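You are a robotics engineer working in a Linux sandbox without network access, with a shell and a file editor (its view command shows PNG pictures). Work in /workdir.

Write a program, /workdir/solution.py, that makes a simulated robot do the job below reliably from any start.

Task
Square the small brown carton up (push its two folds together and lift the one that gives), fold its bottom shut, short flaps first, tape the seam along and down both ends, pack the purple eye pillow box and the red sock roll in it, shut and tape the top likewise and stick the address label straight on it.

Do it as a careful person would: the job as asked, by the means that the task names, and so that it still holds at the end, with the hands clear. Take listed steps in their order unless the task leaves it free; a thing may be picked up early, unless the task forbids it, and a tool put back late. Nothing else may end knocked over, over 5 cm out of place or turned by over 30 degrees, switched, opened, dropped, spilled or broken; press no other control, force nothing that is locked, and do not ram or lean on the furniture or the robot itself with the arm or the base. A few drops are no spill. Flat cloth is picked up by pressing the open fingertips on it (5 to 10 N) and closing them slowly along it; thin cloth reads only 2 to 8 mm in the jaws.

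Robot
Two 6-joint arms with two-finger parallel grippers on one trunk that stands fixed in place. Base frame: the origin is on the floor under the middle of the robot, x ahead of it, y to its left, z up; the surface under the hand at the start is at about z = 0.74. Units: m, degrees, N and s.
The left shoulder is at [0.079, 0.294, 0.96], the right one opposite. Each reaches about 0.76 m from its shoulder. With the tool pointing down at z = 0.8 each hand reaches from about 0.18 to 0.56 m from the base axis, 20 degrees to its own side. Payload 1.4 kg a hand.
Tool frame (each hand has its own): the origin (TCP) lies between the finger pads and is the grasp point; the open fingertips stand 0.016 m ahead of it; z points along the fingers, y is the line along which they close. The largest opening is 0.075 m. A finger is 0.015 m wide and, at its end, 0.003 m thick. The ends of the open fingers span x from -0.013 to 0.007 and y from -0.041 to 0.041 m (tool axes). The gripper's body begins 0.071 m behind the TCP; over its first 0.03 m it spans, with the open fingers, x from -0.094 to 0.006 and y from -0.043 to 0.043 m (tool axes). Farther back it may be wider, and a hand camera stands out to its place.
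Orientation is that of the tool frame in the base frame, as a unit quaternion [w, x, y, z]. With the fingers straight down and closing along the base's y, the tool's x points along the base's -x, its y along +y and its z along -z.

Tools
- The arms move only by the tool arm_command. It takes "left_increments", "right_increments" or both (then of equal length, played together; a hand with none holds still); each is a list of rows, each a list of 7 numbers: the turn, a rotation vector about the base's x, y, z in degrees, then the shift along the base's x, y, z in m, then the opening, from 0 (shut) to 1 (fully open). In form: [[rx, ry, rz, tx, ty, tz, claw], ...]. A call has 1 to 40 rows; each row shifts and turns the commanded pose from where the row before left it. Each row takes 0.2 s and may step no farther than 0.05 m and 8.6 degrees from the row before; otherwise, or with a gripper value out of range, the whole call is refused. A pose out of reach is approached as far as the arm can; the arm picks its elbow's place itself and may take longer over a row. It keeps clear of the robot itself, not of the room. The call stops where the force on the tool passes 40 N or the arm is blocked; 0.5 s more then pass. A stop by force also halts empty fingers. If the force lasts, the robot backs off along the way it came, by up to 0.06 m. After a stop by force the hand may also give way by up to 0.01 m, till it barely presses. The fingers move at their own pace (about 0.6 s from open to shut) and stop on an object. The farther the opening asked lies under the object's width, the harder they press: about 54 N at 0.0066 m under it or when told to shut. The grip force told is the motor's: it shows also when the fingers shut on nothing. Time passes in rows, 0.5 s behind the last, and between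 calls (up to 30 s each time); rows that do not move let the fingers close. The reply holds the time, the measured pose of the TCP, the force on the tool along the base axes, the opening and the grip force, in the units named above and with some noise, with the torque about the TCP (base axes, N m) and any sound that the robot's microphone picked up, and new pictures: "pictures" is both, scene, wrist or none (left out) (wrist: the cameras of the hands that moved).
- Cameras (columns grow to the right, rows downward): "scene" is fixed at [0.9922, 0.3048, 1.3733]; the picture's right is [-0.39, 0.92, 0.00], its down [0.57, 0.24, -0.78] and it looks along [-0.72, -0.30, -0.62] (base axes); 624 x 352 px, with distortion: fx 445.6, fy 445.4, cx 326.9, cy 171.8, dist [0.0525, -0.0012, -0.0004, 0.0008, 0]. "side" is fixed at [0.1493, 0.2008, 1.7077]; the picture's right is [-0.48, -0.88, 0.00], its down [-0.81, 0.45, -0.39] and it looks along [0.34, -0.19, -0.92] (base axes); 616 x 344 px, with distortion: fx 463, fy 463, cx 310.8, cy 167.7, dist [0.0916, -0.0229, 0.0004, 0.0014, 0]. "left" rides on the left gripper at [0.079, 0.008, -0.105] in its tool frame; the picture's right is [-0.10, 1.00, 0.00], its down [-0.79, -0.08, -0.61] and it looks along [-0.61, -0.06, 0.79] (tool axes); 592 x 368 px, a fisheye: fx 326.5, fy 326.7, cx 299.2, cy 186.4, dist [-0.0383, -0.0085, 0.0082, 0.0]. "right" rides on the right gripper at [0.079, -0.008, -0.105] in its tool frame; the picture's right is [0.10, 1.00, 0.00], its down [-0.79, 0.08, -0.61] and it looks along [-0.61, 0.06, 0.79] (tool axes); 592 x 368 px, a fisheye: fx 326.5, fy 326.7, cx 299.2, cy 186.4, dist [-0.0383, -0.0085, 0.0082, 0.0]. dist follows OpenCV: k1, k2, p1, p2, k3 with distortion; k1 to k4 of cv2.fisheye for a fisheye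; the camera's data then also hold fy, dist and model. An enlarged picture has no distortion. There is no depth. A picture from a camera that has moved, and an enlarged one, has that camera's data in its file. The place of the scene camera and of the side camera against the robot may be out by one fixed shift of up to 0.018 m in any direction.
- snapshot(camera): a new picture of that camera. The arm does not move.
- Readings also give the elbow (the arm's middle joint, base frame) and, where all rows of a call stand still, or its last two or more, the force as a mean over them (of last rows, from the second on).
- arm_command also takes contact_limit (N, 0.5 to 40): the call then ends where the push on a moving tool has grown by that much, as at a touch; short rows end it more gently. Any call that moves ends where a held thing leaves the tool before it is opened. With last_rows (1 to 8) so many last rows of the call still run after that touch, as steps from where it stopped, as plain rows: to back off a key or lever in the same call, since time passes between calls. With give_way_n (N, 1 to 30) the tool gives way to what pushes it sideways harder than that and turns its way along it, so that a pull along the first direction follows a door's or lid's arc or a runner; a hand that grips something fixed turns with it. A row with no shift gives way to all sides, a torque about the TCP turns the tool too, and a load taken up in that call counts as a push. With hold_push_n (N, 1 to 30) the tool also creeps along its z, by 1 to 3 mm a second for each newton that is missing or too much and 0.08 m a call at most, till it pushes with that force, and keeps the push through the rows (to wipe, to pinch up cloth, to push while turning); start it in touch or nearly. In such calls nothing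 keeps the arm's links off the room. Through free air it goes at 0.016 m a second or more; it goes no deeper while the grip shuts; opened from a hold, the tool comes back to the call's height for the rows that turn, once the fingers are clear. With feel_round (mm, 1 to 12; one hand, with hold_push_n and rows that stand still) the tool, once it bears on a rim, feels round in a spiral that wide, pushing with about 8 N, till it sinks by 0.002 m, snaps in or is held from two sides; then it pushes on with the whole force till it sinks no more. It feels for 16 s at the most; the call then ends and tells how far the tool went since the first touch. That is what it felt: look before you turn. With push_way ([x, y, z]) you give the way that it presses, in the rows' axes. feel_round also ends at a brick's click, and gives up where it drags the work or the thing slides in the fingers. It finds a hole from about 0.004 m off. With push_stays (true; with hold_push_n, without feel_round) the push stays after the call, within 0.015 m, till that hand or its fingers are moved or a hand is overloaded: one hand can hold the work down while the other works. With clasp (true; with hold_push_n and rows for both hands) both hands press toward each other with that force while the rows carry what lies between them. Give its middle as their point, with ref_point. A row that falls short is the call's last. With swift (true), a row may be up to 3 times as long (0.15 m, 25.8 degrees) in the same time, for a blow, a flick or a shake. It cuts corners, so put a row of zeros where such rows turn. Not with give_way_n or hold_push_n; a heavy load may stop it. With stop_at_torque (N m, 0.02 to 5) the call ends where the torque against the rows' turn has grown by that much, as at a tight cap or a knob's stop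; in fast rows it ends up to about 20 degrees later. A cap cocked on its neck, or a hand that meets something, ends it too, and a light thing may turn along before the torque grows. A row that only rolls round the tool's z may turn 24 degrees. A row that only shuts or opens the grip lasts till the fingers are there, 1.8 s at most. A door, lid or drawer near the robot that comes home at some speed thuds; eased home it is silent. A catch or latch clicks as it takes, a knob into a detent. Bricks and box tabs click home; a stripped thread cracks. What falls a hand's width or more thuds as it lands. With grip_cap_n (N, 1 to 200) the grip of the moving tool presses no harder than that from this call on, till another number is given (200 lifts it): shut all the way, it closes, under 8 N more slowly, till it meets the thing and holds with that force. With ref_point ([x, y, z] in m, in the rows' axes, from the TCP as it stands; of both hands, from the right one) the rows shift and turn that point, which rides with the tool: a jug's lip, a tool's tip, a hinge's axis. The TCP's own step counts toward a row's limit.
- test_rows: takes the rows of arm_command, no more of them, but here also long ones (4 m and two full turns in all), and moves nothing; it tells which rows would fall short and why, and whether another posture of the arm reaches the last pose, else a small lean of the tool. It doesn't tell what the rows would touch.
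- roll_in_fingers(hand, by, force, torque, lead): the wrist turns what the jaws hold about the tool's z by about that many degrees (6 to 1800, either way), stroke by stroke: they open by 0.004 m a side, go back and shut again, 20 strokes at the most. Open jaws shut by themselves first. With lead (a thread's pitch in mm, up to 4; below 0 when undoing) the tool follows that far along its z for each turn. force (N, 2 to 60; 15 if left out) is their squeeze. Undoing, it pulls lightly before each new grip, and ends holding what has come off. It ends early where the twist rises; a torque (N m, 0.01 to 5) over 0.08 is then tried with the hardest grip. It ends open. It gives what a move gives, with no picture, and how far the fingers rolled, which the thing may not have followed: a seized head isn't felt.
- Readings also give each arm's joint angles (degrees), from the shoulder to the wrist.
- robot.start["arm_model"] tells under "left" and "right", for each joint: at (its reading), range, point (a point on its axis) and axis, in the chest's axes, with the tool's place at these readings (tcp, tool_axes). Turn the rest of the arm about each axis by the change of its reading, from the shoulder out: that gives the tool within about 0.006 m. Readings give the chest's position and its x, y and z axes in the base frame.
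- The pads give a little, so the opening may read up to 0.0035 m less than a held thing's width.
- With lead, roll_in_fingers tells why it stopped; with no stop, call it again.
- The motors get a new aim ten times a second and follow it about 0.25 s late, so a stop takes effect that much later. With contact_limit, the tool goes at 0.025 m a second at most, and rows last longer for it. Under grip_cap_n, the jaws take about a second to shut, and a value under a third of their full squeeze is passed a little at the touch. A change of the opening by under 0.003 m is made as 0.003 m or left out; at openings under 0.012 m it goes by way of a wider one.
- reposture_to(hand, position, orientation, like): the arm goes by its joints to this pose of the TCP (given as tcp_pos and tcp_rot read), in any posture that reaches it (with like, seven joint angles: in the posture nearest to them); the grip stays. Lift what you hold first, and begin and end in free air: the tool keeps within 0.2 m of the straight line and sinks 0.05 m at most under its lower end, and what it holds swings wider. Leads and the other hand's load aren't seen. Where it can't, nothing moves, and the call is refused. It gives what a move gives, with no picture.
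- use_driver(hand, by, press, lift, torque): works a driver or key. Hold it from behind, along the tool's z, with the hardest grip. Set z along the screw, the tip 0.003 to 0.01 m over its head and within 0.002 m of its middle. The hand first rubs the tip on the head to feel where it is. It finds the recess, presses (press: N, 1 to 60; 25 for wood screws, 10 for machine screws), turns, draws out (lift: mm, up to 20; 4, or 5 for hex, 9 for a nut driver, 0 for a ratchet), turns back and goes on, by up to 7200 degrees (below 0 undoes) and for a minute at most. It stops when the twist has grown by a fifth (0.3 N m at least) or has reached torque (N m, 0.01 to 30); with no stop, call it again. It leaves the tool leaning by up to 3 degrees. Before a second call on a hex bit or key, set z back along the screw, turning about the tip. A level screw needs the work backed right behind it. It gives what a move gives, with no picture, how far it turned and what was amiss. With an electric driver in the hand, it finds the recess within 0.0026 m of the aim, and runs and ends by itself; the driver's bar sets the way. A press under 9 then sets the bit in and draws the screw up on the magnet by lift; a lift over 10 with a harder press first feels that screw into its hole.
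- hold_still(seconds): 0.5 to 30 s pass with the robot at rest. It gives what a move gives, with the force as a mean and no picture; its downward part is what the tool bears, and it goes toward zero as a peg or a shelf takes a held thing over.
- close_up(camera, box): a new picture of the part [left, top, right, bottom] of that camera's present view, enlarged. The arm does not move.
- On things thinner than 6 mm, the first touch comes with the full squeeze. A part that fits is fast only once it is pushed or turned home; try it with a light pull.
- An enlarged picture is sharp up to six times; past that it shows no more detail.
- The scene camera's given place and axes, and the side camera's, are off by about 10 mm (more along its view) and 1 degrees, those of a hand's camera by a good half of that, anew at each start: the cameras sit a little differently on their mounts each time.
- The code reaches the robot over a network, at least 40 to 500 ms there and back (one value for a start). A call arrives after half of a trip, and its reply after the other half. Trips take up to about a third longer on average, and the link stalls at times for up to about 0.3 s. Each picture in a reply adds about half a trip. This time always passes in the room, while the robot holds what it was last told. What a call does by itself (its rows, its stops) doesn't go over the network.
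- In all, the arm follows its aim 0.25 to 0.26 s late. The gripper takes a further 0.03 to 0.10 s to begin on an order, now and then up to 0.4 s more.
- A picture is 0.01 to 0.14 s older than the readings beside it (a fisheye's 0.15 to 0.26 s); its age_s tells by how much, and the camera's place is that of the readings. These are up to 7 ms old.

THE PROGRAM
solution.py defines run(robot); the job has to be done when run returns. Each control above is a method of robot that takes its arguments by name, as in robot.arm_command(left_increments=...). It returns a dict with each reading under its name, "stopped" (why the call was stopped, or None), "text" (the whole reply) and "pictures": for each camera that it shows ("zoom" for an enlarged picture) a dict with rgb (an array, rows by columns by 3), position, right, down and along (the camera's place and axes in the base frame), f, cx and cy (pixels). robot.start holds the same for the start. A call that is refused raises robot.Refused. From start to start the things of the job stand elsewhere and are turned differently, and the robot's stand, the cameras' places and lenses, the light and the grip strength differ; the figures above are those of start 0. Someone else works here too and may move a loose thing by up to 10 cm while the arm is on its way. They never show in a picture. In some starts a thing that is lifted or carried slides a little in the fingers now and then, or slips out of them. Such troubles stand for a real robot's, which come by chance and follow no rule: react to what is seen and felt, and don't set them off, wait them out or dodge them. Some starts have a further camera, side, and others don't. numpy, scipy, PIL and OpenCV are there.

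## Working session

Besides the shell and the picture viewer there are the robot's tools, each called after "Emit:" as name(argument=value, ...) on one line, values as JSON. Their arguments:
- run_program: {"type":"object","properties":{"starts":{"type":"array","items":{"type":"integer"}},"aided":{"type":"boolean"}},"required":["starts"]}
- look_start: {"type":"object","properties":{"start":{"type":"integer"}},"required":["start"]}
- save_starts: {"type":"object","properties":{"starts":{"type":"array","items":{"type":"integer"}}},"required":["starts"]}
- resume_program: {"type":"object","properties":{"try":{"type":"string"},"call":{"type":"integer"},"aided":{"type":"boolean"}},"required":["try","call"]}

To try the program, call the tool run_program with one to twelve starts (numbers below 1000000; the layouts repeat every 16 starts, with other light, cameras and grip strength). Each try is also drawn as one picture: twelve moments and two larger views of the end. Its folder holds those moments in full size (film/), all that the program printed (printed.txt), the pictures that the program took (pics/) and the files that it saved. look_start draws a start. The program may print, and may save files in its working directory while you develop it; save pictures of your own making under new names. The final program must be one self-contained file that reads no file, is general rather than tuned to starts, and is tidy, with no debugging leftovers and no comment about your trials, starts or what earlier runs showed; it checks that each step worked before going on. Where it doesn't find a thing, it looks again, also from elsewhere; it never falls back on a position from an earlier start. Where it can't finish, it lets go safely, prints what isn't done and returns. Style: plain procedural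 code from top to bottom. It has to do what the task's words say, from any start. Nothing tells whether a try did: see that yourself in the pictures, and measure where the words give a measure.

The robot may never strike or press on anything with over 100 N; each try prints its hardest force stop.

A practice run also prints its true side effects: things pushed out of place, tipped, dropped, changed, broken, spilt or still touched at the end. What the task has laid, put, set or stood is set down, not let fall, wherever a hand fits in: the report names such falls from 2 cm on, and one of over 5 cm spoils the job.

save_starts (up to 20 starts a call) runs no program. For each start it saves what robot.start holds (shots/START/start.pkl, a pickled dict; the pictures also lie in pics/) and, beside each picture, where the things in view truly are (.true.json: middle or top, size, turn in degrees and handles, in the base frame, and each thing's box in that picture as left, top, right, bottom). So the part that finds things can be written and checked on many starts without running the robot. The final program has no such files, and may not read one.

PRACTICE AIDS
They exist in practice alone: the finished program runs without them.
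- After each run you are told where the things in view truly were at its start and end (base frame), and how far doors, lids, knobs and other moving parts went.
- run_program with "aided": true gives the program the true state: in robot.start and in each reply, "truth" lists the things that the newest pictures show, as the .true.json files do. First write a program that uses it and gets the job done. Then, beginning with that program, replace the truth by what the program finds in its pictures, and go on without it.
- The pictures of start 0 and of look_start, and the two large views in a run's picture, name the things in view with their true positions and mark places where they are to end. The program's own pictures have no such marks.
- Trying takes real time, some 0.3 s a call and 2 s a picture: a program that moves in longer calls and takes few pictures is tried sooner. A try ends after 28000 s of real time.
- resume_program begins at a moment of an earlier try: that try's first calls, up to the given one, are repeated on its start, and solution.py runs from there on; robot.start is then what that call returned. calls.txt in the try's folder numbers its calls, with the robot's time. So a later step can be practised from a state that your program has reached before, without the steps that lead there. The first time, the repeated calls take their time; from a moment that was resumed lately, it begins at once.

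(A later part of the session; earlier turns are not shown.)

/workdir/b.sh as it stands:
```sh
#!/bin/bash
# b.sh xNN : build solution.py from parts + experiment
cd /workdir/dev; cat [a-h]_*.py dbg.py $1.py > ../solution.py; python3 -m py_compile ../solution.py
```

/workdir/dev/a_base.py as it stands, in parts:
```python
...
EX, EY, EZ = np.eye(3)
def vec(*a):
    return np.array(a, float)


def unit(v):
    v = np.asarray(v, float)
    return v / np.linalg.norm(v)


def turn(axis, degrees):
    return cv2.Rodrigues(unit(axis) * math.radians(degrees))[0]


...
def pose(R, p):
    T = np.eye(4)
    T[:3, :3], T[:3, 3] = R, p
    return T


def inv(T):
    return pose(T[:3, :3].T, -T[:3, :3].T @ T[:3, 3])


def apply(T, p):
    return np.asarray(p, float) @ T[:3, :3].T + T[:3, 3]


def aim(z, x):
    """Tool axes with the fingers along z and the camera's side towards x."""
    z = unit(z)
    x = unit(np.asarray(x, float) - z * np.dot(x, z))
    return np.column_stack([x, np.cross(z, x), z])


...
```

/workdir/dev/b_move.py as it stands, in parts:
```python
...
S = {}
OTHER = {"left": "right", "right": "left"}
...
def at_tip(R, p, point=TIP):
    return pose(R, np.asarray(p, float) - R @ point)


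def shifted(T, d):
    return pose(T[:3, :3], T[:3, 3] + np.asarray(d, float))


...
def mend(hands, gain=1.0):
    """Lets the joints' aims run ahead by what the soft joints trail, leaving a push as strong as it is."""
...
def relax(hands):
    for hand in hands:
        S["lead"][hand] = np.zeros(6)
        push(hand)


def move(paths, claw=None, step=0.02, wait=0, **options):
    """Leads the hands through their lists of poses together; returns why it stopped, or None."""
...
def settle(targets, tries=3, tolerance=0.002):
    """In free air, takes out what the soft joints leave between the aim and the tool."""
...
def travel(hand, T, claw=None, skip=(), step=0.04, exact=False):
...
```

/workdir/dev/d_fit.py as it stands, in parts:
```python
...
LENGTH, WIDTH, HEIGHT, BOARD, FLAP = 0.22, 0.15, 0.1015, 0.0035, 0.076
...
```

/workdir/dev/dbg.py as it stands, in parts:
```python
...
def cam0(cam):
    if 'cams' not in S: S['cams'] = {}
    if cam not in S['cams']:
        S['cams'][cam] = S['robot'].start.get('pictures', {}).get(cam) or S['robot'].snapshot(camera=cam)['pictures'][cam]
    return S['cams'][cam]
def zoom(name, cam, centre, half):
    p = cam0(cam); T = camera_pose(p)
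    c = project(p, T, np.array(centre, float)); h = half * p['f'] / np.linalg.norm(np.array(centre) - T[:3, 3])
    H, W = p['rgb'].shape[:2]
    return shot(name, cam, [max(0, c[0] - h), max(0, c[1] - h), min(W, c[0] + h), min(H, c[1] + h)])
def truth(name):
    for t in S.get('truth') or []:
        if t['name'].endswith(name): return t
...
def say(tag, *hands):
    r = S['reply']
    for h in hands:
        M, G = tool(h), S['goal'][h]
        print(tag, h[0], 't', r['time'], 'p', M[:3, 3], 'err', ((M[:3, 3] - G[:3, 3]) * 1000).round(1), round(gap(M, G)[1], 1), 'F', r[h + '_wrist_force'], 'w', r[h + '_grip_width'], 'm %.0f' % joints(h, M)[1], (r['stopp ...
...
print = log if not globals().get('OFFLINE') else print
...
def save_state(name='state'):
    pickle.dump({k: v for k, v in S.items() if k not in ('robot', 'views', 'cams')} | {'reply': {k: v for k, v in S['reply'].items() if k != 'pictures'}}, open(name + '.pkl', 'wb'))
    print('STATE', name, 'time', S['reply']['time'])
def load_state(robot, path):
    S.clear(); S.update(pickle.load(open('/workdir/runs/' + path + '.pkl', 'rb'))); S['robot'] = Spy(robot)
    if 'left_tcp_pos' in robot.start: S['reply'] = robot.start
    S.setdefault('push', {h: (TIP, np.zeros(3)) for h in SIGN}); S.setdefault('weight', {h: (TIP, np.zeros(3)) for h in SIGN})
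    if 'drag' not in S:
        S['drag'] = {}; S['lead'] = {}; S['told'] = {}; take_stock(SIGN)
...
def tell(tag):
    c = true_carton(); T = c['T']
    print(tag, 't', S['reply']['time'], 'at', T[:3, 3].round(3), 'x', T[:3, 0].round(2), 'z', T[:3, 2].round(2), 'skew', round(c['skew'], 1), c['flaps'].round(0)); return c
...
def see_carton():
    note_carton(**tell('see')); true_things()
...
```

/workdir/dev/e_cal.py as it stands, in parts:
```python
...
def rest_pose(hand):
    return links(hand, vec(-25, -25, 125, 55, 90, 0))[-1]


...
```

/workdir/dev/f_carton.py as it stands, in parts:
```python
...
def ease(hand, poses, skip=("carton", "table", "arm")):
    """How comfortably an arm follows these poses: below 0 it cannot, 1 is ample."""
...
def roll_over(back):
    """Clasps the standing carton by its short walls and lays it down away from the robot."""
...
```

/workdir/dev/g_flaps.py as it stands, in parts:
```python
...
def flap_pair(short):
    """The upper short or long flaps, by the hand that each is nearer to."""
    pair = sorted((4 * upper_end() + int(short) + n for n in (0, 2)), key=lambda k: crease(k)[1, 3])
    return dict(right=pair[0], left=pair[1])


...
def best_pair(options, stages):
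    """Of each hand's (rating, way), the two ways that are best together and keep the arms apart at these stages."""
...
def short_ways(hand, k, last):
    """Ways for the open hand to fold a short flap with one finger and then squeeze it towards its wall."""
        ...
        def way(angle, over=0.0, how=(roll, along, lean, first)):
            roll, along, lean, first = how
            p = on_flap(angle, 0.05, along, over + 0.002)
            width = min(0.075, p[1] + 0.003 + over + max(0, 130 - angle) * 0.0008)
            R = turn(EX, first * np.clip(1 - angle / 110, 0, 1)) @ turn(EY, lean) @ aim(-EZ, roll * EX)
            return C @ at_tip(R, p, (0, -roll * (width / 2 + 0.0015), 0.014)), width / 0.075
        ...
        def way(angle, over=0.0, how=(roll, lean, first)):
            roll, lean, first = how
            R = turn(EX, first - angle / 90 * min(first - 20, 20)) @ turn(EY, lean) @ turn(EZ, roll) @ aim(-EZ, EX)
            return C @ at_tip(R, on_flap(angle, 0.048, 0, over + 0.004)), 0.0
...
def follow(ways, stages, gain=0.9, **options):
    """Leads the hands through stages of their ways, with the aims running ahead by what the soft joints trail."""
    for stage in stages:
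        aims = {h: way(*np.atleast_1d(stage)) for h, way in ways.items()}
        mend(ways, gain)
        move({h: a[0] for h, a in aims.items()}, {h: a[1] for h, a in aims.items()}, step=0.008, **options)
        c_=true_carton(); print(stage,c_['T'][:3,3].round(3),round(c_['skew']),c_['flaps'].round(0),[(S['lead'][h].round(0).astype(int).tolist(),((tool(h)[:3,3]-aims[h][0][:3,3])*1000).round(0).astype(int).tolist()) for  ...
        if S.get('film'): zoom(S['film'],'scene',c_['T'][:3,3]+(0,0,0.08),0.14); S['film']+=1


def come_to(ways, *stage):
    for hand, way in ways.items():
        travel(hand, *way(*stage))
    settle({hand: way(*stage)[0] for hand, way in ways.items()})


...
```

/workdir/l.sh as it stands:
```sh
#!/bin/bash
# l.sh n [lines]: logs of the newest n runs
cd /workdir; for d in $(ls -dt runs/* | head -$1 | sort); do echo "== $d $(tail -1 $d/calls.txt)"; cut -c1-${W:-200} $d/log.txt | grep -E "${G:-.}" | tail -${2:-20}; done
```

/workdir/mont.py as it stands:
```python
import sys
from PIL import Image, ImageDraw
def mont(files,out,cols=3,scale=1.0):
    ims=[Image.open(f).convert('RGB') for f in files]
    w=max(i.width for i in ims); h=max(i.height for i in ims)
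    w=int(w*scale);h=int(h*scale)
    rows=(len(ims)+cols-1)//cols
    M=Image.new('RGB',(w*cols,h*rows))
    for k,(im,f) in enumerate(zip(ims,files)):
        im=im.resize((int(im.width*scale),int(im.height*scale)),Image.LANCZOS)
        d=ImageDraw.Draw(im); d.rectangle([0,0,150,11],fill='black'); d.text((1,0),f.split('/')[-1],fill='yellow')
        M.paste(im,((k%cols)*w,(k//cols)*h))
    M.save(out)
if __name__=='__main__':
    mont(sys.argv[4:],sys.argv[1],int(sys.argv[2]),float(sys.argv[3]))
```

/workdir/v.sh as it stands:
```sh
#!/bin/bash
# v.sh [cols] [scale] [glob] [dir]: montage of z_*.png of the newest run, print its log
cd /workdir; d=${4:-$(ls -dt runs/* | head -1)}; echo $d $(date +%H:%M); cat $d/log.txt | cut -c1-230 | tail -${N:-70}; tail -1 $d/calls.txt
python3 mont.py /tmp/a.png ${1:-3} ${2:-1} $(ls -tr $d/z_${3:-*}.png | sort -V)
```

Emit:
resume_program(try="056_start0", call=451, aided=true)

```text
start 0: the program ran to its end; ended at 556 s after 80 calls; force stops 0; side effects: none; picture: runs/058_start0/film.png
truly, at the start (base frame, m): small brown carton middle [0.44, 0.015, 0.742], turned -90.0 degrees; purple eye pillow box middle [0.338, 0.28, 0.758], turned -84.0 degrees; small brown carton inside top [0.395, 0.015, 0.818], turned -90.0 degrees; red sock roll middle [0.37, -0.32, 0.76], turned -86.0 degrees; address label middle [0.52, 0.305, 0.815], turned -90.0 degrees; small brown carton back bottom flap middle [0.351, -0.135, 0.751], turned to 0.0 degrees (shut 90.0, open 0.0); small brown carton back wall middle [0.44, -0.135, 0.751], turned to 178.0 degrees (shut 90.0, open 0.0); small brown carton front bottom flap middle [0.351, 0.015, 0.742], turned to 0.0 degrees (shut 90.0, open 0.0); small brown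 carton left bottom flap middle [0.355, 0.05, 0.748], turned to 0.0 degrees (shut 90.0, open 0.0); small brown carton left wall middle [0.44, 0.05, 0.748], turned to 2.0 degrees (shut 90.0, open 0.0); label feeder middle [0.546, 0.305, 0.777], turned -90.0 degrees; small brown carton back top flap middle [0.529, -0.135, 0.751], turned to 0.0 degrees (shut 90.0, open 0.0); small brown carton right top flap middle [0.525, -0.17, 0.744], turned to -0.0 degrees (shut 90.0, open 0.0); small brown carton left top flap middle [0.525, 0.05, 0.748], turned to 0.0 degrees (shut 90.0, open 0.0); small brown carton front top flap middle [0.529, 0.015, 0.742], turned to 0.0 degrees (shut 90.0, open 0.0); red tape gun middle [0.459, -0.448, 0.769], turned 5.0 degrees
truly, at the end (base frame, m): small brown carton middle [0.482, 0.012, 0.792], turned -37.0 degrees; purple eye pillow box middle [0.338, 0.28, 0.758], turned -84.0 degrees; small brown carton inside top [0.436, -0.049, 0.748], turned -37.0 degrees; red sock roll middle [0.37, -0.32, 0.76], turned -86.0 degrees; address label middle [0.52, 0.305, 0.815], turned -90.0 degrees; small brown carton front top flap middle [0.482, 0.012, 0.881], turned to 1.5 degrees (shut 90.0, open 0.0); small brown carton left top flap middle [0.35, 0.017, 0.877], turned to 1.2 degrees (shut 90.0, open 0.0); small brown carton back top flap middle [0.394, -0.113, 0.881], turned to 1.0 degrees (shut 90.0, open 0.0); small brown carton right top flap middle [0.527, -0.118, 0.877], turned to 0.0 degrees (shut 90.0, open 0.0); small brown carton left wall middle [0.349, 0.017, 0.792], turned to 87.7 degrees (shut 90.0, open 0.0); small brown carton front bottom flap middle [0.459, -0.018, 0.742], turned to 90.1 degrees (shut 90.0, open 0.0);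 small brown carton left bottom flap middle [0.38, -0.005, 0.746], turned to 89.9 degrees (shut 90.0, open 0.0); small brown carton back wall middle [0.394, -0.113, 0.792], turned to 92.3 degrees (shut 90.0, open 0.0); small brown carton right wall middle [0.527, -0.118, 0.792], turned to 87.7 degrees (shut 90.0, open 0.0); small brown carton back bottom flap middle [0.417, -0.083, 0.742], turned to 90.2 degrees (shut 90.0, open 0.0); small brown carton right bottom flap middle [0.496, -0.096, 0.746], turned to 89.9 degrees (shut 90.0, open 0.0)
truly, parts that move: small brown carton back bottom flap turns from 90 (shut) to 0 (open) degrees: 0 at the start, 0 to 90.3 on the way, 90.2 at the end; small brown carton back wall turns from 90 (shut) to 0 (open) degrees: 178 at the start, 92.3 to 178 on the way, 92.3 at the end; small brown carton front bottom flap turns from 90 (shut) to 0 (open) degrees: 0 at the start, 0 to 90.2 on the way, 90.1 at the end; small brown carton left bottom flap turns from 90 (shut) to 0 (open) degrees: 0 at the start, 0 to 90.1 on the way, 89.9 at the end; small brown carton left wall turns from 90 (shut) to 0 (open) degrees: 2 at the start, 2 to 87.7 on the way, 87.7 at the end; small brown carton back top flap turns from 90 (shut) to 0 (open) degrees: 0 at the start, 0 to 1.3 on the way, 1 at the end; small brown carton right top flap turns from 90 (shut) to 0 (open) degrees: -0 at the start, -0 to -0 on the way, 0 at the end; small brown carton left top flap turns from 90 (shut) to 0 (open) degrees: 0 at the start, 0 to 1.2 on the way, 1.2 at the end
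```

```bash
cd /workdir && ./v.sh 3 0.7
```

```text
runs/058_start0 00:08
see t 456.7 at [ 0.423 -0.033  0.866] x [-0.72  0.7  -0.  ] z [ 0.  0. -1.] skew 87.7 [90. 90. 90. 90.  0.  1.  1. -0.]
swivel left 1.0151893134830599
swivel right 0.9667179573952387
see t 481.6 at [ 0.421 -0.032  0.866] x [-0.05  1.    0.  ] z [ 0.  0. -1.] skew 87.7 [90. 90. 90. 90.  0.  1.  1. -0.]
3.0930812935608465
STATE swivelled time 481.6
roll 0.35531086699175884 [[12.0, 40.0, -80.0, 0.44], [16.0, 60.0, -20.0, 0.35]]
way z 0.880 pitch 78 yaw 3 roll -0 sk 88 l [113 -51 -19 113 -51 -19] ln13 e[ 0 -2 -2] F[-1  4 -2] r [-113  -57  -27 -113  -57  -27] ln15 e[-1  1  1] F[ 0 -5 -2]
way z 0.887 pitch 67 yaw 2 roll -0 sk 88 l [112 -51 -18 112 -51 -18] ln13 e[-1 -2 -3] F[-2  4 -1] r [-112  -56  -27 -112  -56  -27] ln15 e[-1  2  0] F[ 4 -8 -4]
way z 0.890 pitch 53 yaw 2 roll -1 sk 88 l [112 -48 -17 112 -48 -17] ln14 e[-1 -2 -4] F[-3  5  0] r [-112  -55  -27 -112  -55  -27] ln15 e[-1  2  2] F[ 0 -6 -1]
way z 0.890 pitch 43 yaw 2 roll -2 sk 88 l [111 -47 -17 111 -47 -17] ln15 e[-1 -3 -6] F[-4  4  0] r [-112  -55  -26 -112  -55  -26] ln14 e[-2  1  4] F[-5  0  0]
way z 0.884 pitch 33 yaw 3 roll -2 sk 88 l [111 -47 -17 111 -47 -17] ln15 e[-2 -4 -7] F[-5  5  1] r [-112  -54  -27 -112  -54  -27] ln15 e[0 1 2] F[-3 -4  0]
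way z 0.876 pitch 25 yaw 3 roll -2 sk 88 l [111 -46 -18 111 -46 -18] ln15 e[-2 -4 -8] F[-5  5 -1] r [-111  -55  -27 -111  -55  -27] ln15 e[1 2 3] F[ 1 -6  0]
way z 0.862 pitch 21 yaw 3 roll -3 sk 88 l [110 -47 -17 110 -47 -17] ln16 e[-2 -4 -9] F[-5  5  1] r [-111  -54  -27 -111  -54  -27] ln14 e[0 2 4] F[-3 -6  1]
way z 0.846 pitch 12 yaw 2 roll -2 sk 88 l [110 -46 -17 110 -46 -17] ln16 e[-1 -3 -7] F[-5  7  2] r [-111  -54  -27 -111  -54  -27] ln14 e[-1  2  4] F[ 0 -7  1]
way z 0.822 pitch 0 yaw 2 roll -2 sk 88 l [110 -45 -18 110 -45 -18] ln16 e[-2 -2 -5] F[1 6 0] r [-111  -54  -28 -111  -54  -28] ln14 e[-4  2  3] F[-2 -6  3]
see t 516.3 at [ 0.46  -0.028  0.818] x [-0.03  1.   -0.  ] z [-1.   -0.03  0.  ] skew 87.7 [90. 90. 90. 90.  0.  1.  1.  0.]
STATE tipped time 516.3
stand up 0.9417789096399747 left (30, -1, 0, 26) 52.0 [ 0.43   -0.05    0.7925]
hooked t 537.2 at [ 0.495 -0.027  0.832] x [-0.03  1.   -0.  ] z [-0.92 -0.03  0.4 ] skew 87.7 [90. 90. 90. 90.  0.  1.  1.  0.]
 l t 537.2 p [ 0.4598 -0.0311  0.9653] err [ 0.7 -3.1 -6.6] 0.3 F [-4.4, 3.6, -0.8] w 0.0751 m 50 
pinched t 539.5 at [ 0.512 -0.025  0.833] x [-0.  1. -0.] z [-0.9  -0.    0.43] skew 87.7 [90. 90. 90. 90.  0.  1.  1.  0.]
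 l t 539.5 p [ 0.4485 -0.0302  0.9441] err [ 2.5 -1.7 -0.9] 0.9 F [0.7, 0.1, 2.5] w 0.0027 m 50 
see t 554.7 at [ 0.436 -0.049  0.792] x [-0.8   0.61  0.  ] z [0. 0. 1.] skew 87.7 [90. 90. 90. 90.  2.  1.  1.  0.]
STATE state time 554.7
531 555.5 s close_up
```

View /tmp/a.png

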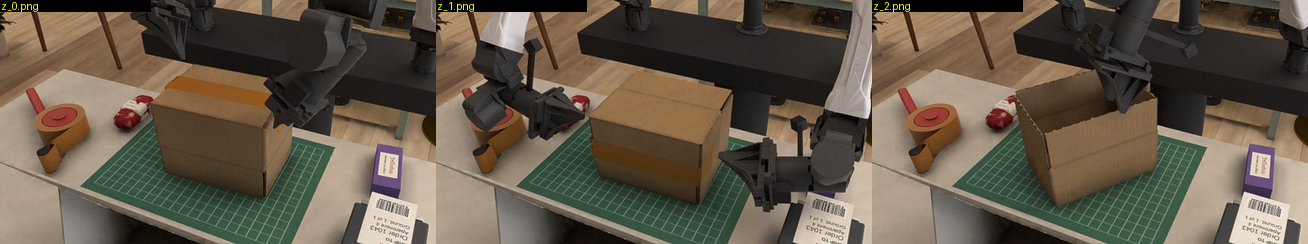

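```bash
cd /workdir
cat > dev/x33.py <<'E'
def run(robot):
    load_state(robot,'058_start0/state'); cam0('scene'); cam0('side'); see_carton(); c=S['carton']['T'][:3,3]
    pair = flap_pair(True); S["claw"].update(left=1.0, right=1.0)
    ways = best_pair({h: short_ways(h, k, 134) for h, k in pair.items()}, (45, 90, 120))
    come_to(ways, 0, 0.022)
    S['quiet']=1
    follow(ways, np.linspace(0, 132, 15)); lead={h:S['lead'][h].copy() for h in ways}
    def go(a,over=0,**o): move({h: way(a,over)[0] for h, way in ways.items()}, {h: way(a,over)[1] for h, way in ways.items()},**o)
    for wait in (1,1,1,1,15,15,39,39,39):
        S['lead'].update(lead); go(110); go(132,wait=wait); tell('held %d'%wait)
        relax(ways); go(105,0.004); go(65,0.006); tell('   free')
    S['robot'].hold_still(seconds=20); tell('later')
E
sed -i "s/        c_=true_carton(); print(stage/        if S.get('quiet'): continue\n        c_=true_carton(); print(stage/" dev/g_flaps.py; ./b.sh x33
```

```text
(no output)
```

Emit:
resume_program(try="058_start0", call=531, aided=true)

```text
start 0: the program ran to its end; ended at 688 s after 98 calls; force stops 0; side effects: none; picture: runs/059_start0/film.png
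truly, at the start (base frame, m): small brown carton middle [0.44, 0.015, 0.742], turned -90.0 degrees; purple eye pillow box middle [0.338, 0.28, 0.758], turned -84.0 degrees; small brown carton inside top [0.395, 0.015, 0.818], turned -90.0 degrees; red sock roll middle [0.37, -0.32, 0.76], turned -86.0 degrees; address label middle [0.52, 0.305, 0.815], turned -90.0 degrees; small brown carton back bottom flap middle [0.351, -0.135, 0.751], turned to 0.0 degrees (shut 90.0, open 0.0); small brown carton back wall middle [0.44, -0.135, 0.751], turned to 178.0 degrees (shut 90.0, open 0.0); small brown carton front bottom flap middle [0.351, 0.015, 0.742], turned to 0.0 degrees (shut 90.0, open 0.0); small brown carton left bottom flap middle [0.355, 0.05, 0.748], turned to 0.0 degrees (shut 90.0, open 0.0); small brown carton left wall middle [0.44, 0.05, 0.748], turned to 2.0 degrees (shut 90.0, open 0.0); label feeder middle [0.546, 0.305, 0.777], turned -90.0 degrees; small brown carton back top flap middle [0.529, -0.135, 0.751], turned to 0.0 degrees (shut 90.0, open 0.0); small brown carton right top flap middle [0.525, -0.17, 0.744], turned to -0.0 degrees (shut 90.0, open 0.0); small brown carton left top flap middle [0.525, 0.05, 0.748], turned to 0.0 degrees (shut 90.0, open 0.0); small brown carton front top flap middle [0.529, 0.015, 0.742], turned to 0.0 degrees (shut 90.0, open 0.0); red tape gun middle [0.459, -0.448, 0.769], turned 5.0 degrees
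truly, at the end (base frame, m): small brown carton middle [0.478, 0.014, 0.792], turned -27.0 degrees; purple eye pillow box middle [0.338, 0.28, 0.758], turned -84.0 degrees; red sock roll middle [0.37, -0.32, 0.76], turned -86.0 degrees; address label middle [0.52, 0.305, 0.815], turned -90.0 degrees; small brown carton right top flap middle [0.511, -0.091, 0.847], turned to 78.1 degrees (shut 90.0, open 0.0); small brown carton left top flap middle [0.38, -0.02, 0.846], turned to 80.2 degrees (shut 90.0, open 0.0); small brown carton back top flap middle [0.413, -0.126, 0.881], turned to -1.1 degrees (shut 90.0, open 0.0); small brown carton front top flap middle [0.478, 0.014, 0.881], turned to 0.1 degrees (shut 90.0, open 0.0); small brown carton left wall middle [0.346, -0.005, 0.792], turned to 87.7 degrees (shut 90.0, open 0.0); small brown carton right wall middle [0.545, -0.107, 0.792], turned to 87.7 degrees (shut 90.0, open 0.0); small brown carton back wall middle [0.413, -0.125, 0.792], turned to 92.3 degrees (shut 90.0, open 0.0); small brown carton left bottom flap middle [0.38, -0.021, 0.745], turned to 89.7 degrees (shut 90.0, open 0.0); small brown carton right bottom flap middle [0.51, -0.09, 0.745], turned to 89.7 degrees (shut 90.0, open 0.0); small brown carton front bottom flap middle [0.46, -0.02, 0.742], turned to 90.0 degrees (shut 90.0, open 0.0); small brown carton back bottom flap middle [0.43, -0.091, 0.742], turned to 90.0 degrees (shut 90.0, open 0.0); carton leaflet middle [0.724, 0.02, 0.873], turned -90.0 degrees
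truly, parts that move: small brown carton back bottom flap turns from 90 (shut) to 0 (open) degrees: 0 at the start, 0 to 90.3 on the way, 90 at the end; small brown carton back wall turns from 90 (shut) to 0 (open) degrees: 178 at the start, 92.3 to 178 on the way, 92.3 at the end; small brown carton front bottom flap turns from 90 (shut) to 0 (open) degrees: 0 at the start, 0 to 90.2 on the way, 90 at the end; small brown carton left bottom flap turns from 90 (shut) to 0 (open) degrees: 0 at the start, 0 to 90.1 on the way, 89.7 at the end; small brown carton left wall turns from 90 (shut) to 0 (open) degrees: 2 at the start, 2 to 87.7 on the way, 87.7 at the end; small brown carton back top flap turns from 90 (shut) to 0 (open) degrees: 0 at the start, -1.1 to 1.3 on the way, -1.1 at the end; small brown carton right top flap turns from 90 (shut) to 0 (open) degrees: -0 at the start, -0 to 132.3 on the way, 78.1 at the end; small brown carton left top flap turns from 90 (shut) to 0 (open) degrees: 0 at the start, 0 to 133 on the way, 80.2 at the end
```

```bash
cd /workdir && ./l.sh 1 40
```

```text
== runs/059_start0 629 688.0 s snapshot
see t 555.5 at [ 0.436 -0.049  0.792] x [-0.8   0.61  0.  ] z [0. 0. 1.] skew 87.7 [90. 90. 90. 90.  2.  1.  1.  0.]
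pair 1.14 [16, 61] [(0.0, (-1, np.float64(-0.045), 0, 20)), (0.0, (-1, np.float64(-0.03), -10, -15))]
held 1 t 587.2 at [ 0.434 -0.046  0.792] x [-0.79  0.61 -0.  ] z [-0. -0.  1.] skew 87.7 [ 90.  90.  90.  90.   1. 129.   1. 132.]
   free t 590.0 at [ 0.436 -0.047  0.792] x [-0.8  0.6  0. ] z [-0. -0.  1.] skew 87.7 [90. 90. 90. 90.  1. 72.  1. 74.]
held 1 t 593.1 at [ 0.435 -0.047  0.792] x [-0.81  0.59  0.  ] z [ 0. -0.  1.] skew 87.7 [ 90.  90.  90.  90.   1. 133.   1. 132.]
   free t 596.4 at [ 0.439 -0.049  0.792] x [-0.82  0.57 -0.  ] z [0. 0. 1.] skew 87.7 [90. 90. 90. 90.  1. 76.  1. 76.]
held 1 t 599.3 at [ 0.438 -0.048  0.792] x [-0.84  0.55 -0.  ] z [0. 0. 1.] skew 87.7 [ 90.  90.  90.  90.   1. 132.   1. 130.]
   free t 602.2 at [ 0.438 -0.048  0.792] x [-0.84  0.54 -0.  ] z [-0.  0.  1.] skew 87.7 [90. 90. 90. 90.  1. 78.  1. 77.]
held 1 t 605.4 at [ 0.437 -0.047  0.792] x [-0.85  0.53 -0.  ] z [-0. -0.  1.] skew 87.7 [ 90.  90.  90.  90.   1. 132.   1. 129.]
   free t 608.6 at [ 0.434 -0.046  0.792] x [-0.85  0.53  0.  ] z [0. 0. 1.] skew 87.7 [90. 90. 90. 90.  1. 78.  1. 77.]
held 15 t 614.4 at [ 0.434 -0.046  0.792] x [-0.85  0.52 -0.  ] z [-0.  0.  1.] skew 87.7 [ 90.  90.  90.  90.   1. 132.   1. 131.]
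   free t 617.2 at [ 0.434 -0.047  0.792] x [-0.86  0.51 -0.  ] z [0. 0. 1.] skew 87.7 [90. 90. 90. 90.  1. 79.  1. 78.]
held 15 t 623.1 at [ 0.432 -0.046  0.792] x [-0.87  0.5   0.  ] z [0. 0. 1.] skew 87.6 [ 90.  90.  90.  90.   1. 130.   1. 130.]
   free t 626.1 at [ 0.433 -0.047  0.792] x [-0.87  0.49 -0.  ] z [0. 0. 1.] skew 87.6 [90. 90. 90. 90.  1. 79.  1. 78.]
held 39 t 636.6 at [ 0.431 -0.047  0.792] x [-0.88  0.47  0.  ] z [0. 0. 1.] skew 87.6 [ 90.  90.  90.  90.   1. 131.   1. 131.]
   free t 639.3 at [ 0.432 -0.047  0.792] x [-0.88  0.47  0.  ] z [ 0. -0.  1.] skew 87.6 [90. 90. 90. 90.  0. 79.  0. 78.]
held 39 t 649.8 at [ 0.43  -0.047  0.792] x [-0.89  0.46  0.  ] z [0. 0. 1.] skew 87.6 [ 90.  90.  90.  90.   0. 133.   0. 131.]
   free t 652.6 at [ 0.431 -0.048  0.792] x [-0.89  0.46 -0.  ] z [-0.  0.  1.] skew 87.6 [90. 90. 90. 90. -0. 80. -0. 78.]
held 39 t 663.2 at [ 0.431 -0.047  0.792] x [-0.89  0.45 -0.  ] z [0. 0. 1.] skew 87.7 [ 90.  90.  90.  90.  -1.  94.  -1. 130.]
   free t 666.2 at [ 0.443 -0.054  0.792] x [-0.89  0.46  0.  ] z [ 0. -0.  1.] skew 87.7 [90. 90. 90. 90.  0. 80. -1. 78.]
later t 666.2 at [ 0.443 -0.054  0.792] x [-0.89  0.46  0.  ] z [ 0. -0.  1.] skew 87.7 [90. 90. 90. 90.  0. 80. -1. 78.]
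```

```bash
cd /workdir
cat > dev/h_pack.py <<'E'


# ---------------------------------------------------------------- packing

def item_grip(size, depth, end, tilt):
    """The tool's pose, in a thing's frame, that holds it near one end with the camera's side raised."""
    z = end * EX * math.sin(math.radians(tilt)) - EZ * math.cos(math.radians(tilt))
    return at_tip(aim(z, end * EX), vec(end * 0.027, 0, size[2] / 2 - depth), vec(0, 0, 0.016))


def pack(hand, name, size, depth, along, tilt=6):
    """Lays a thing crosswise in the carton, where the short flaps swing past it."""
    A, F = S["items"][name], seam()
    options = []
    for end, side in itertools.product((1, -1), (1, -1)):
        K = item_grip(size, depth, end, tilt)
        B = F @ pose(turn(EZ, 90 * side * end), (along, 0.005 * side, size[2] / 2 - HEIGHT + BOARD + 0.008))
        poses = [A @ K, shifted(A @ K, 0.08 * EZ)], [B @ K, shifted(B @ K, 0.19 * EZ)]
        options.append((min(ease(hand, p, ("carton", "table", "arm", name)) for p in poses), K, B))
    rating, K, B = max(options, key=lambda o: o[0])
    print("pack", name, [round(o[0], 2) for o in options])
    travel(OTHER[hand], rest_pose(OTHER[hand]))
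    travel(hand, shifted(A @ K, 0.05 * EZ), 1.0, exact=True)
    move({hand: A @ K}, step=0.01)
    settle({hand: A @ K})
    move({}, {hand: 0.0}, wait=6, grip_cap_n=15)
    say("grip", hand)
    width = S["reply"][hand + "_grip_width"]
    S["things"].pop(name)
    S["load"][hand] = np.array([np.r_[apply(inv(K), (x, 0, 0)), 0.03] for x in (-0.042, -0.014, 0.014, 0.042)])
    move({hand: shifted(A @ K, 0.08 * EZ)})
    say("up", hand)
    travel(hand, shifted(B @ K, 0.19 * EZ), exact=True)
    zoom(name + "0", "scene", F[:3, 3] + 0.08 * EZ, 0.16)
    for rise in (0.15, 0.11, 0.07, 0.035, 0.015, 0.007, 0):
        mend([hand], 0.7)
        move({hand: shifted(B @ K, rise * EZ)}, step=0.01)
        say(rise, hand); tell(""); print(truth(name if name != "sock" else "sock roll"))
    zoom(name + "1", "scene", F[:3, 3] + 0.08 * EZ, 0.16)
    move({}, {hand: (width + 0.012) / 0.075}, wait=3, grip_cap_n=200)
    S["load"][hand] = None
    move({hand: shifted(B @ K, 0.17 * EZ)}, step=0.015)
    tell("out"); print(truth(name if name != "sock" else "sock roll"))
    zoom(name + "2", "side", F[:3, 3], 0.16)


def seam():
    """The frame of the upper seam: x along it towards the robot's left, z up, origin in its middle."""
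    T = S["carton"]["T"]
    along = unit(T[:3, 0] * (1, 1, 0)) * np.sign(T[1, 0])
    middle = np.mean([slab[0][:3, 3] for slab in S["things"]["carton"][:4]], 0)
    return pose(np.column_stack([along, np.cross(EZ, along), EZ]), middle + EZ * (HEIGHT + BOARD) / 2)
E
cat > dev/x34.py <<'E'
def run(robot):
    load_state(robot,'058_start0/state'); cam0('scene'); cam0('side'); see_carton()
    S['items']={n:pose(turn(EZ,t['yaw']+90),t['centre']) for n,t in (('box',truth('pillow box')),('sock',truth('sock roll')))}
    print(truth('pillow box'),truth('sock roll'))
    pack('left','box',(0.125,0.052,0.036),0.016,0.027); see_carton(); S['things'].pop('box',None)
    pack('right','sock',(0.116,0.052,0.04),0.024,-0.033); see_carton(); S['things'].pop('box',None); S['things'].pop('sock',None)
    save_state()
E
./b.sh x34
```

```text
(no output)
```

Emit:
resume_program(try="058_start0", call=531, aided=true)

```text
start 0: the program crashed; ended at 590 s after 33 calls; force stops 0; side effects: mail pillow is still touched; mail carton front top is still touched; picture: runs/060_start0/film.png
truly, at the start (base frame, m): small brown carton middle [0.44, 0.015, 0.742], turned -90.0 degrees; purple eye pillow box middle [0.338, 0.28, 0.758], turned -84.0 degrees; small brown carton inside top [0.395, 0.015, 0.818], turned -90.0 degrees; red sock roll middle [0.37, -0.32, 0.76], turned -86.0 degrees; address label middle [0.52, 0.305, 0.815], turned -90.0 degrees; small brown carton back bottom flap middle [0.351, -0.135, 0.751], turned to 0.0 degrees (shut 90.0, open 0.0); small brown carton back wall middle [0.44, -0.135, 0.751], turned to 178.0 degrees (shut 90.0, open 0.0); small brown carton front bottom flap middle [0.351, 0.015, 0.742], turned to 0.0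 degrees (shut 90.0, open 0.0); small brown carton left bottom flap middle [0.355, 0.05, 0.748], turned to 0.0 degrees (shut 90.0, open 0.0); small brown carton left wall middle [0.44, 0.05, 0.748], turned to 2.0 degrees (shut 90.0, open 0.0); label feeder middle [0.546, 0.305, 0.777], turned -90.0 degrees; small brown carton back top flap middle [0.529, -0.135, 0.751], turned to 0.0 degrees (shut 90.0, open 0.0); small brown carton right top flap middle [0.525, -0.17, 0.744], turned to -0.0 degrees (shut 90.0, open 0.0); small brown carton left top flap middle [0.525, 0.05, 0.748], turned to 0.0 degrees (shut 90.0, open 0.0); small brown carton front top flap middle [0.529, 0.015, 0.742], turned to 0.0 degrees (shut 90.0, open 0.0); red tape gun middle [0.459, -0.448, 0.769], turned 5.0 degrees
truly, at the end (base frame, m): small brown carton middle [0.494, 0.005, 0.792], turned -37.0 degrees; purple eye pillow box middle [0.414, -0.018, 0.857], turned -36.0 degrees; small brown carton inside top [0.447, -0.056, 0.748], turned -37.0 degrees; red sock roll middle [0.37, -0.32, 0.76], turned -86.0 degrees; address label middle [0.52, 0.305, 0.815], turned -90.0 degrees; small brown carton left top flap middle [0.361, 0.009, 0.877], turned to 1.2 degrees (shut 90.0, open 0.0); small brown carton back top flap middle [0.406, -0.121, 0.881], turned to 1.0 degrees (shut 90.0, open 0.0); small brown carton left wall middle [0.361, 0.009, 0.792], turned to 87.7 degrees (shut 90.0, open 0.0); small brown carton front top flap middle [0.494, 0.004, 0.881], turned to 0.8 degrees (shut 90.0, open 0.0); small brown carton back wall middle [0.405, -0.121, 0.792], turned to 92.3 degrees (shut 90.0, open 0.0); small brown carton left bottom flap middle [0.392, -0.012, 0.746], turned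 to 89.9 degrees (shut 90.0, open 0.0); small brown carton back bottom flap middle [0.429, -0.091, 0.742], turned to 90.2 degrees (shut 90.0, open 0.0); small brown carton front bottom flap middle [0.471, -0.026, 0.742], turned to 90.1 degrees (shut 90.0, open 0.0); small brown carton right top flap middle [0.539, -0.126, 0.877], turned to -0.0 degrees (shut 90.0, open 0.0); small brown carton right bottom flap middle [0.507, -0.104, 0.746], turned to 89.9 degrees (shut 90.0, open 0.0); small brown carton right wall middle [0.539, -0.126, 0.792], turned to 87.7 degrees (shut 90.0, open 0.0)
truly, parts that move: small brown carton back bottom flap turns from 90 (shut) to 0 (open) degrees: 0 at the start, 0 to 90.2 on the way, 90.2 at the end; small brown carton back wall turns from 90 (shut) to 0 (open) degrees: 178 at the start, 92.3 to 178 on the way, 92.3 at the end; small brown carton front bottom flap turns from 90 (shut) to 0 (open) degrees: 0 at the start, 0 to 90.1 on the way, 90.1 at the end; small brown carton left bottom flap turns from 90 (shut) to 0 (open) degrees: 0 at the start, 0 to 89.9 on the way, 89.9 at the end; small brown carton left wall turns from 90 (shut) to 0 (open) degrees: 2 at the start, 2 to 87.7 on the way, 87.7 at the end; small brown carton back top flap turns from 90 (shut) to 0 (open) degrees: 0 at the start, 0 to 1 on the way, 1 at the end; small brown carton right top flap turns from 90 (shut) to 0 (open) degrees: -0 at the start, -0 to -0 on the way, -0 at the end; small brown carton left top flap turns from 90 (shut) to 0 (open) degrees: 0 at the start, 0 to 1.2 on the way, 1.2 at the end
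Traceback (most recent call last):
  File "solution.py", line 1426, in run
    pack('left','box',(0.125,0.052,0.036),0.016,0.027); see_carton(); S['things'].pop('box',None)
    ~~~~^^^^^^^^^^^^^^^^^^^^^^^^^^^^^^^^^^^^^^^^^^^^^^
  File "solution.py", line 1268, in pack
    move({hand: shifted(B @ K, rise * EZ)}, step=0.01)
    ~~~~^^^^^^^^^^^^^^^^^^^^^^^^^^^^^^^^^^^^^^^^^^^^^^
  File "solution.py", line 233, in move
    raise Trouble("a move was stopped: " + S["reply"]["stopped"][:120])
<run_path>.Trouble: a move was stopped: stopped in row 1 (left hand): the arm was blocked (hand on something outside); the commanded pose is now the measured on
```

```bash
cd /workdir && ./v.sh 3 0.7 | cut -c1-170
```

```text
runs/060_start0 00:25
see t 555.5 at [ 0.436 -0.049  0.792] x [-0.8   0.61  0.  ] z [0. 0. 1.] skew 87.7 [90. 90. 90. 90.  2.  1.  1.  0.]
{'name': 'purple eye pillow box', 'centre': [0.338, 0.28, 0.758], 'size': [0.052, 0.125, 0.036], 'yaw': -84.0, 'tilt': 0, 'foot_top_z': [0.74, 0.776]} {'name': 'red sock 
pack box [np.float64(-3.72), np.float64(-3.72), -2.56, -2.89]
grip l t 569.2 p [0.3115 0.2773 0.7742] err [-1.3 -0.1 -1.7] 0.4 F [-1.5, 0.3, 0.5] w 0.051 m 49 
up l t 570.7 p [0.3135 0.2776 0.8525] err [ 0.7  0.2 -3.5] 0.9 F [-1.1, -0.9, -3.0] w 0.051 m 32 
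  ! 13 574.9 left hand out of reach, approached as far as the arm can: row 17 (row 17: joint 4 at its end (1 is at the shoulder); short by 0.013 m and 1.0 degrees)
0.15 l t 579.7 p [ 0.4441 -0.09    0.9474] err [ 46.  -31.8   6.6] 16.7 F [-6.1, 5.6, -4.5] w 0.051 m 13 
 t 579.7 at [ 0.436 -0.049  0.792] x [-0.8   0.61  0.  ] z [0. 0. 1.] skew 87.7 [90. 90. 90. 90.  2.  1.  1.  0.]
{'name': 'purple eye pillow box', 'centre': [0.466, -0.07, 0.931], 'size': [0.052, 0.125, 0.036], 'yaw': -37.0, 'tilt': 16, 'foot_top_z': [0.907, 0.956]}
0.11 l t 581.8 p [ 0.4012 -0.0485  0.9042] err [3.  9.8 3.4] 1.6 F [2.3, -2.4, 0.6] w 0.051 m 3 
 t 581.8 at [ 0.436 -0.049  0.792] x [-0.8   0.61  0.  ] z [0. 0. 1.] skew 87.7 [90. 90. 90. 90.  2.  1.  1.  0.]
{'name': 'purple eye pillow box', 'centre': [0.417, -0.028, 0.888], 'size': [0.052, 0.125, 0.036], 'yaw': -37.0, 'tilt': 1, 'foot_top_z': [0.868, 0.908]}
0.07 l t 583.8 p [ 0.3785 -0.0289  0.8777] err [-19.6  29.3  16.9] 7.8 F [8.4, -6.4, 4.0] w 0.051 m 2 
 t 583.8 at [ 0.436 -0.049  0.792] x [-0.8   0.61  0.  ] z [0. 0. 1.] skew 87.7 [90. 90. 90. 90.  1.  1.  1.  0.]
{'name': 'purple eye pillow box', 'centre': [0.394, -0.008, 0.862], 'size': [0.052, 0.125, 0.036], 'yaw': -37.0, 'tilt': 8, 'foot_top_z': [0.839, 0.886]}
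0.035 l t 585.9 p [ 0.383  -0.0326  0.8719] err [-15.1  25.7  46.1] 5.0 F [-3.0, 2.9, 16.6] w 0.051 m 9 
 t 585.9 at [ 0.436 -0.048  0.793] x [-0.8   0.61 -0.  ] z [0.   0.01 1.  ] skew 87.7 [90. 90. 90. 90.  1.  1.  1.  0.]
{'name': 'purple eye pillow box', 'centre': [0.398, -0.01, 0.859], 'size': [0.052, 0.125, 0.036], 'yaw': -36.0, 'tilt': 5, 'foot_top_z': [0.836, 0.881]}
0.015 l t 587.7 p [ 0.3965 -0.0441  0.8693] err [-1.7 14.1 63.5] 2.6 F [0.8, -0.5, 24.2] w 0.0513 m 16 
 t 587.7 at [ 0.447 -0.057  0.793] x [-0.8   0.61 -0.  ] z [0. 0. 1.] skew 87.7 [90. 90. 90. 90.  1.  1.  1.  0.]
{'name': 'purple eye pillow box', 'centre': [0.414, -0.022, 0.857], 'size': [0.052, 0.125, 0.036], 'yaw': -36.0, 'tilt': 2, 'foot_top_z': [0.836, 0.877]}
  ! 33 589.6 stopped in row 1 (left hand): the arm was blocked (hand on something outside); the commanded pose is now the measured one
564 589.6 s arm_command
```

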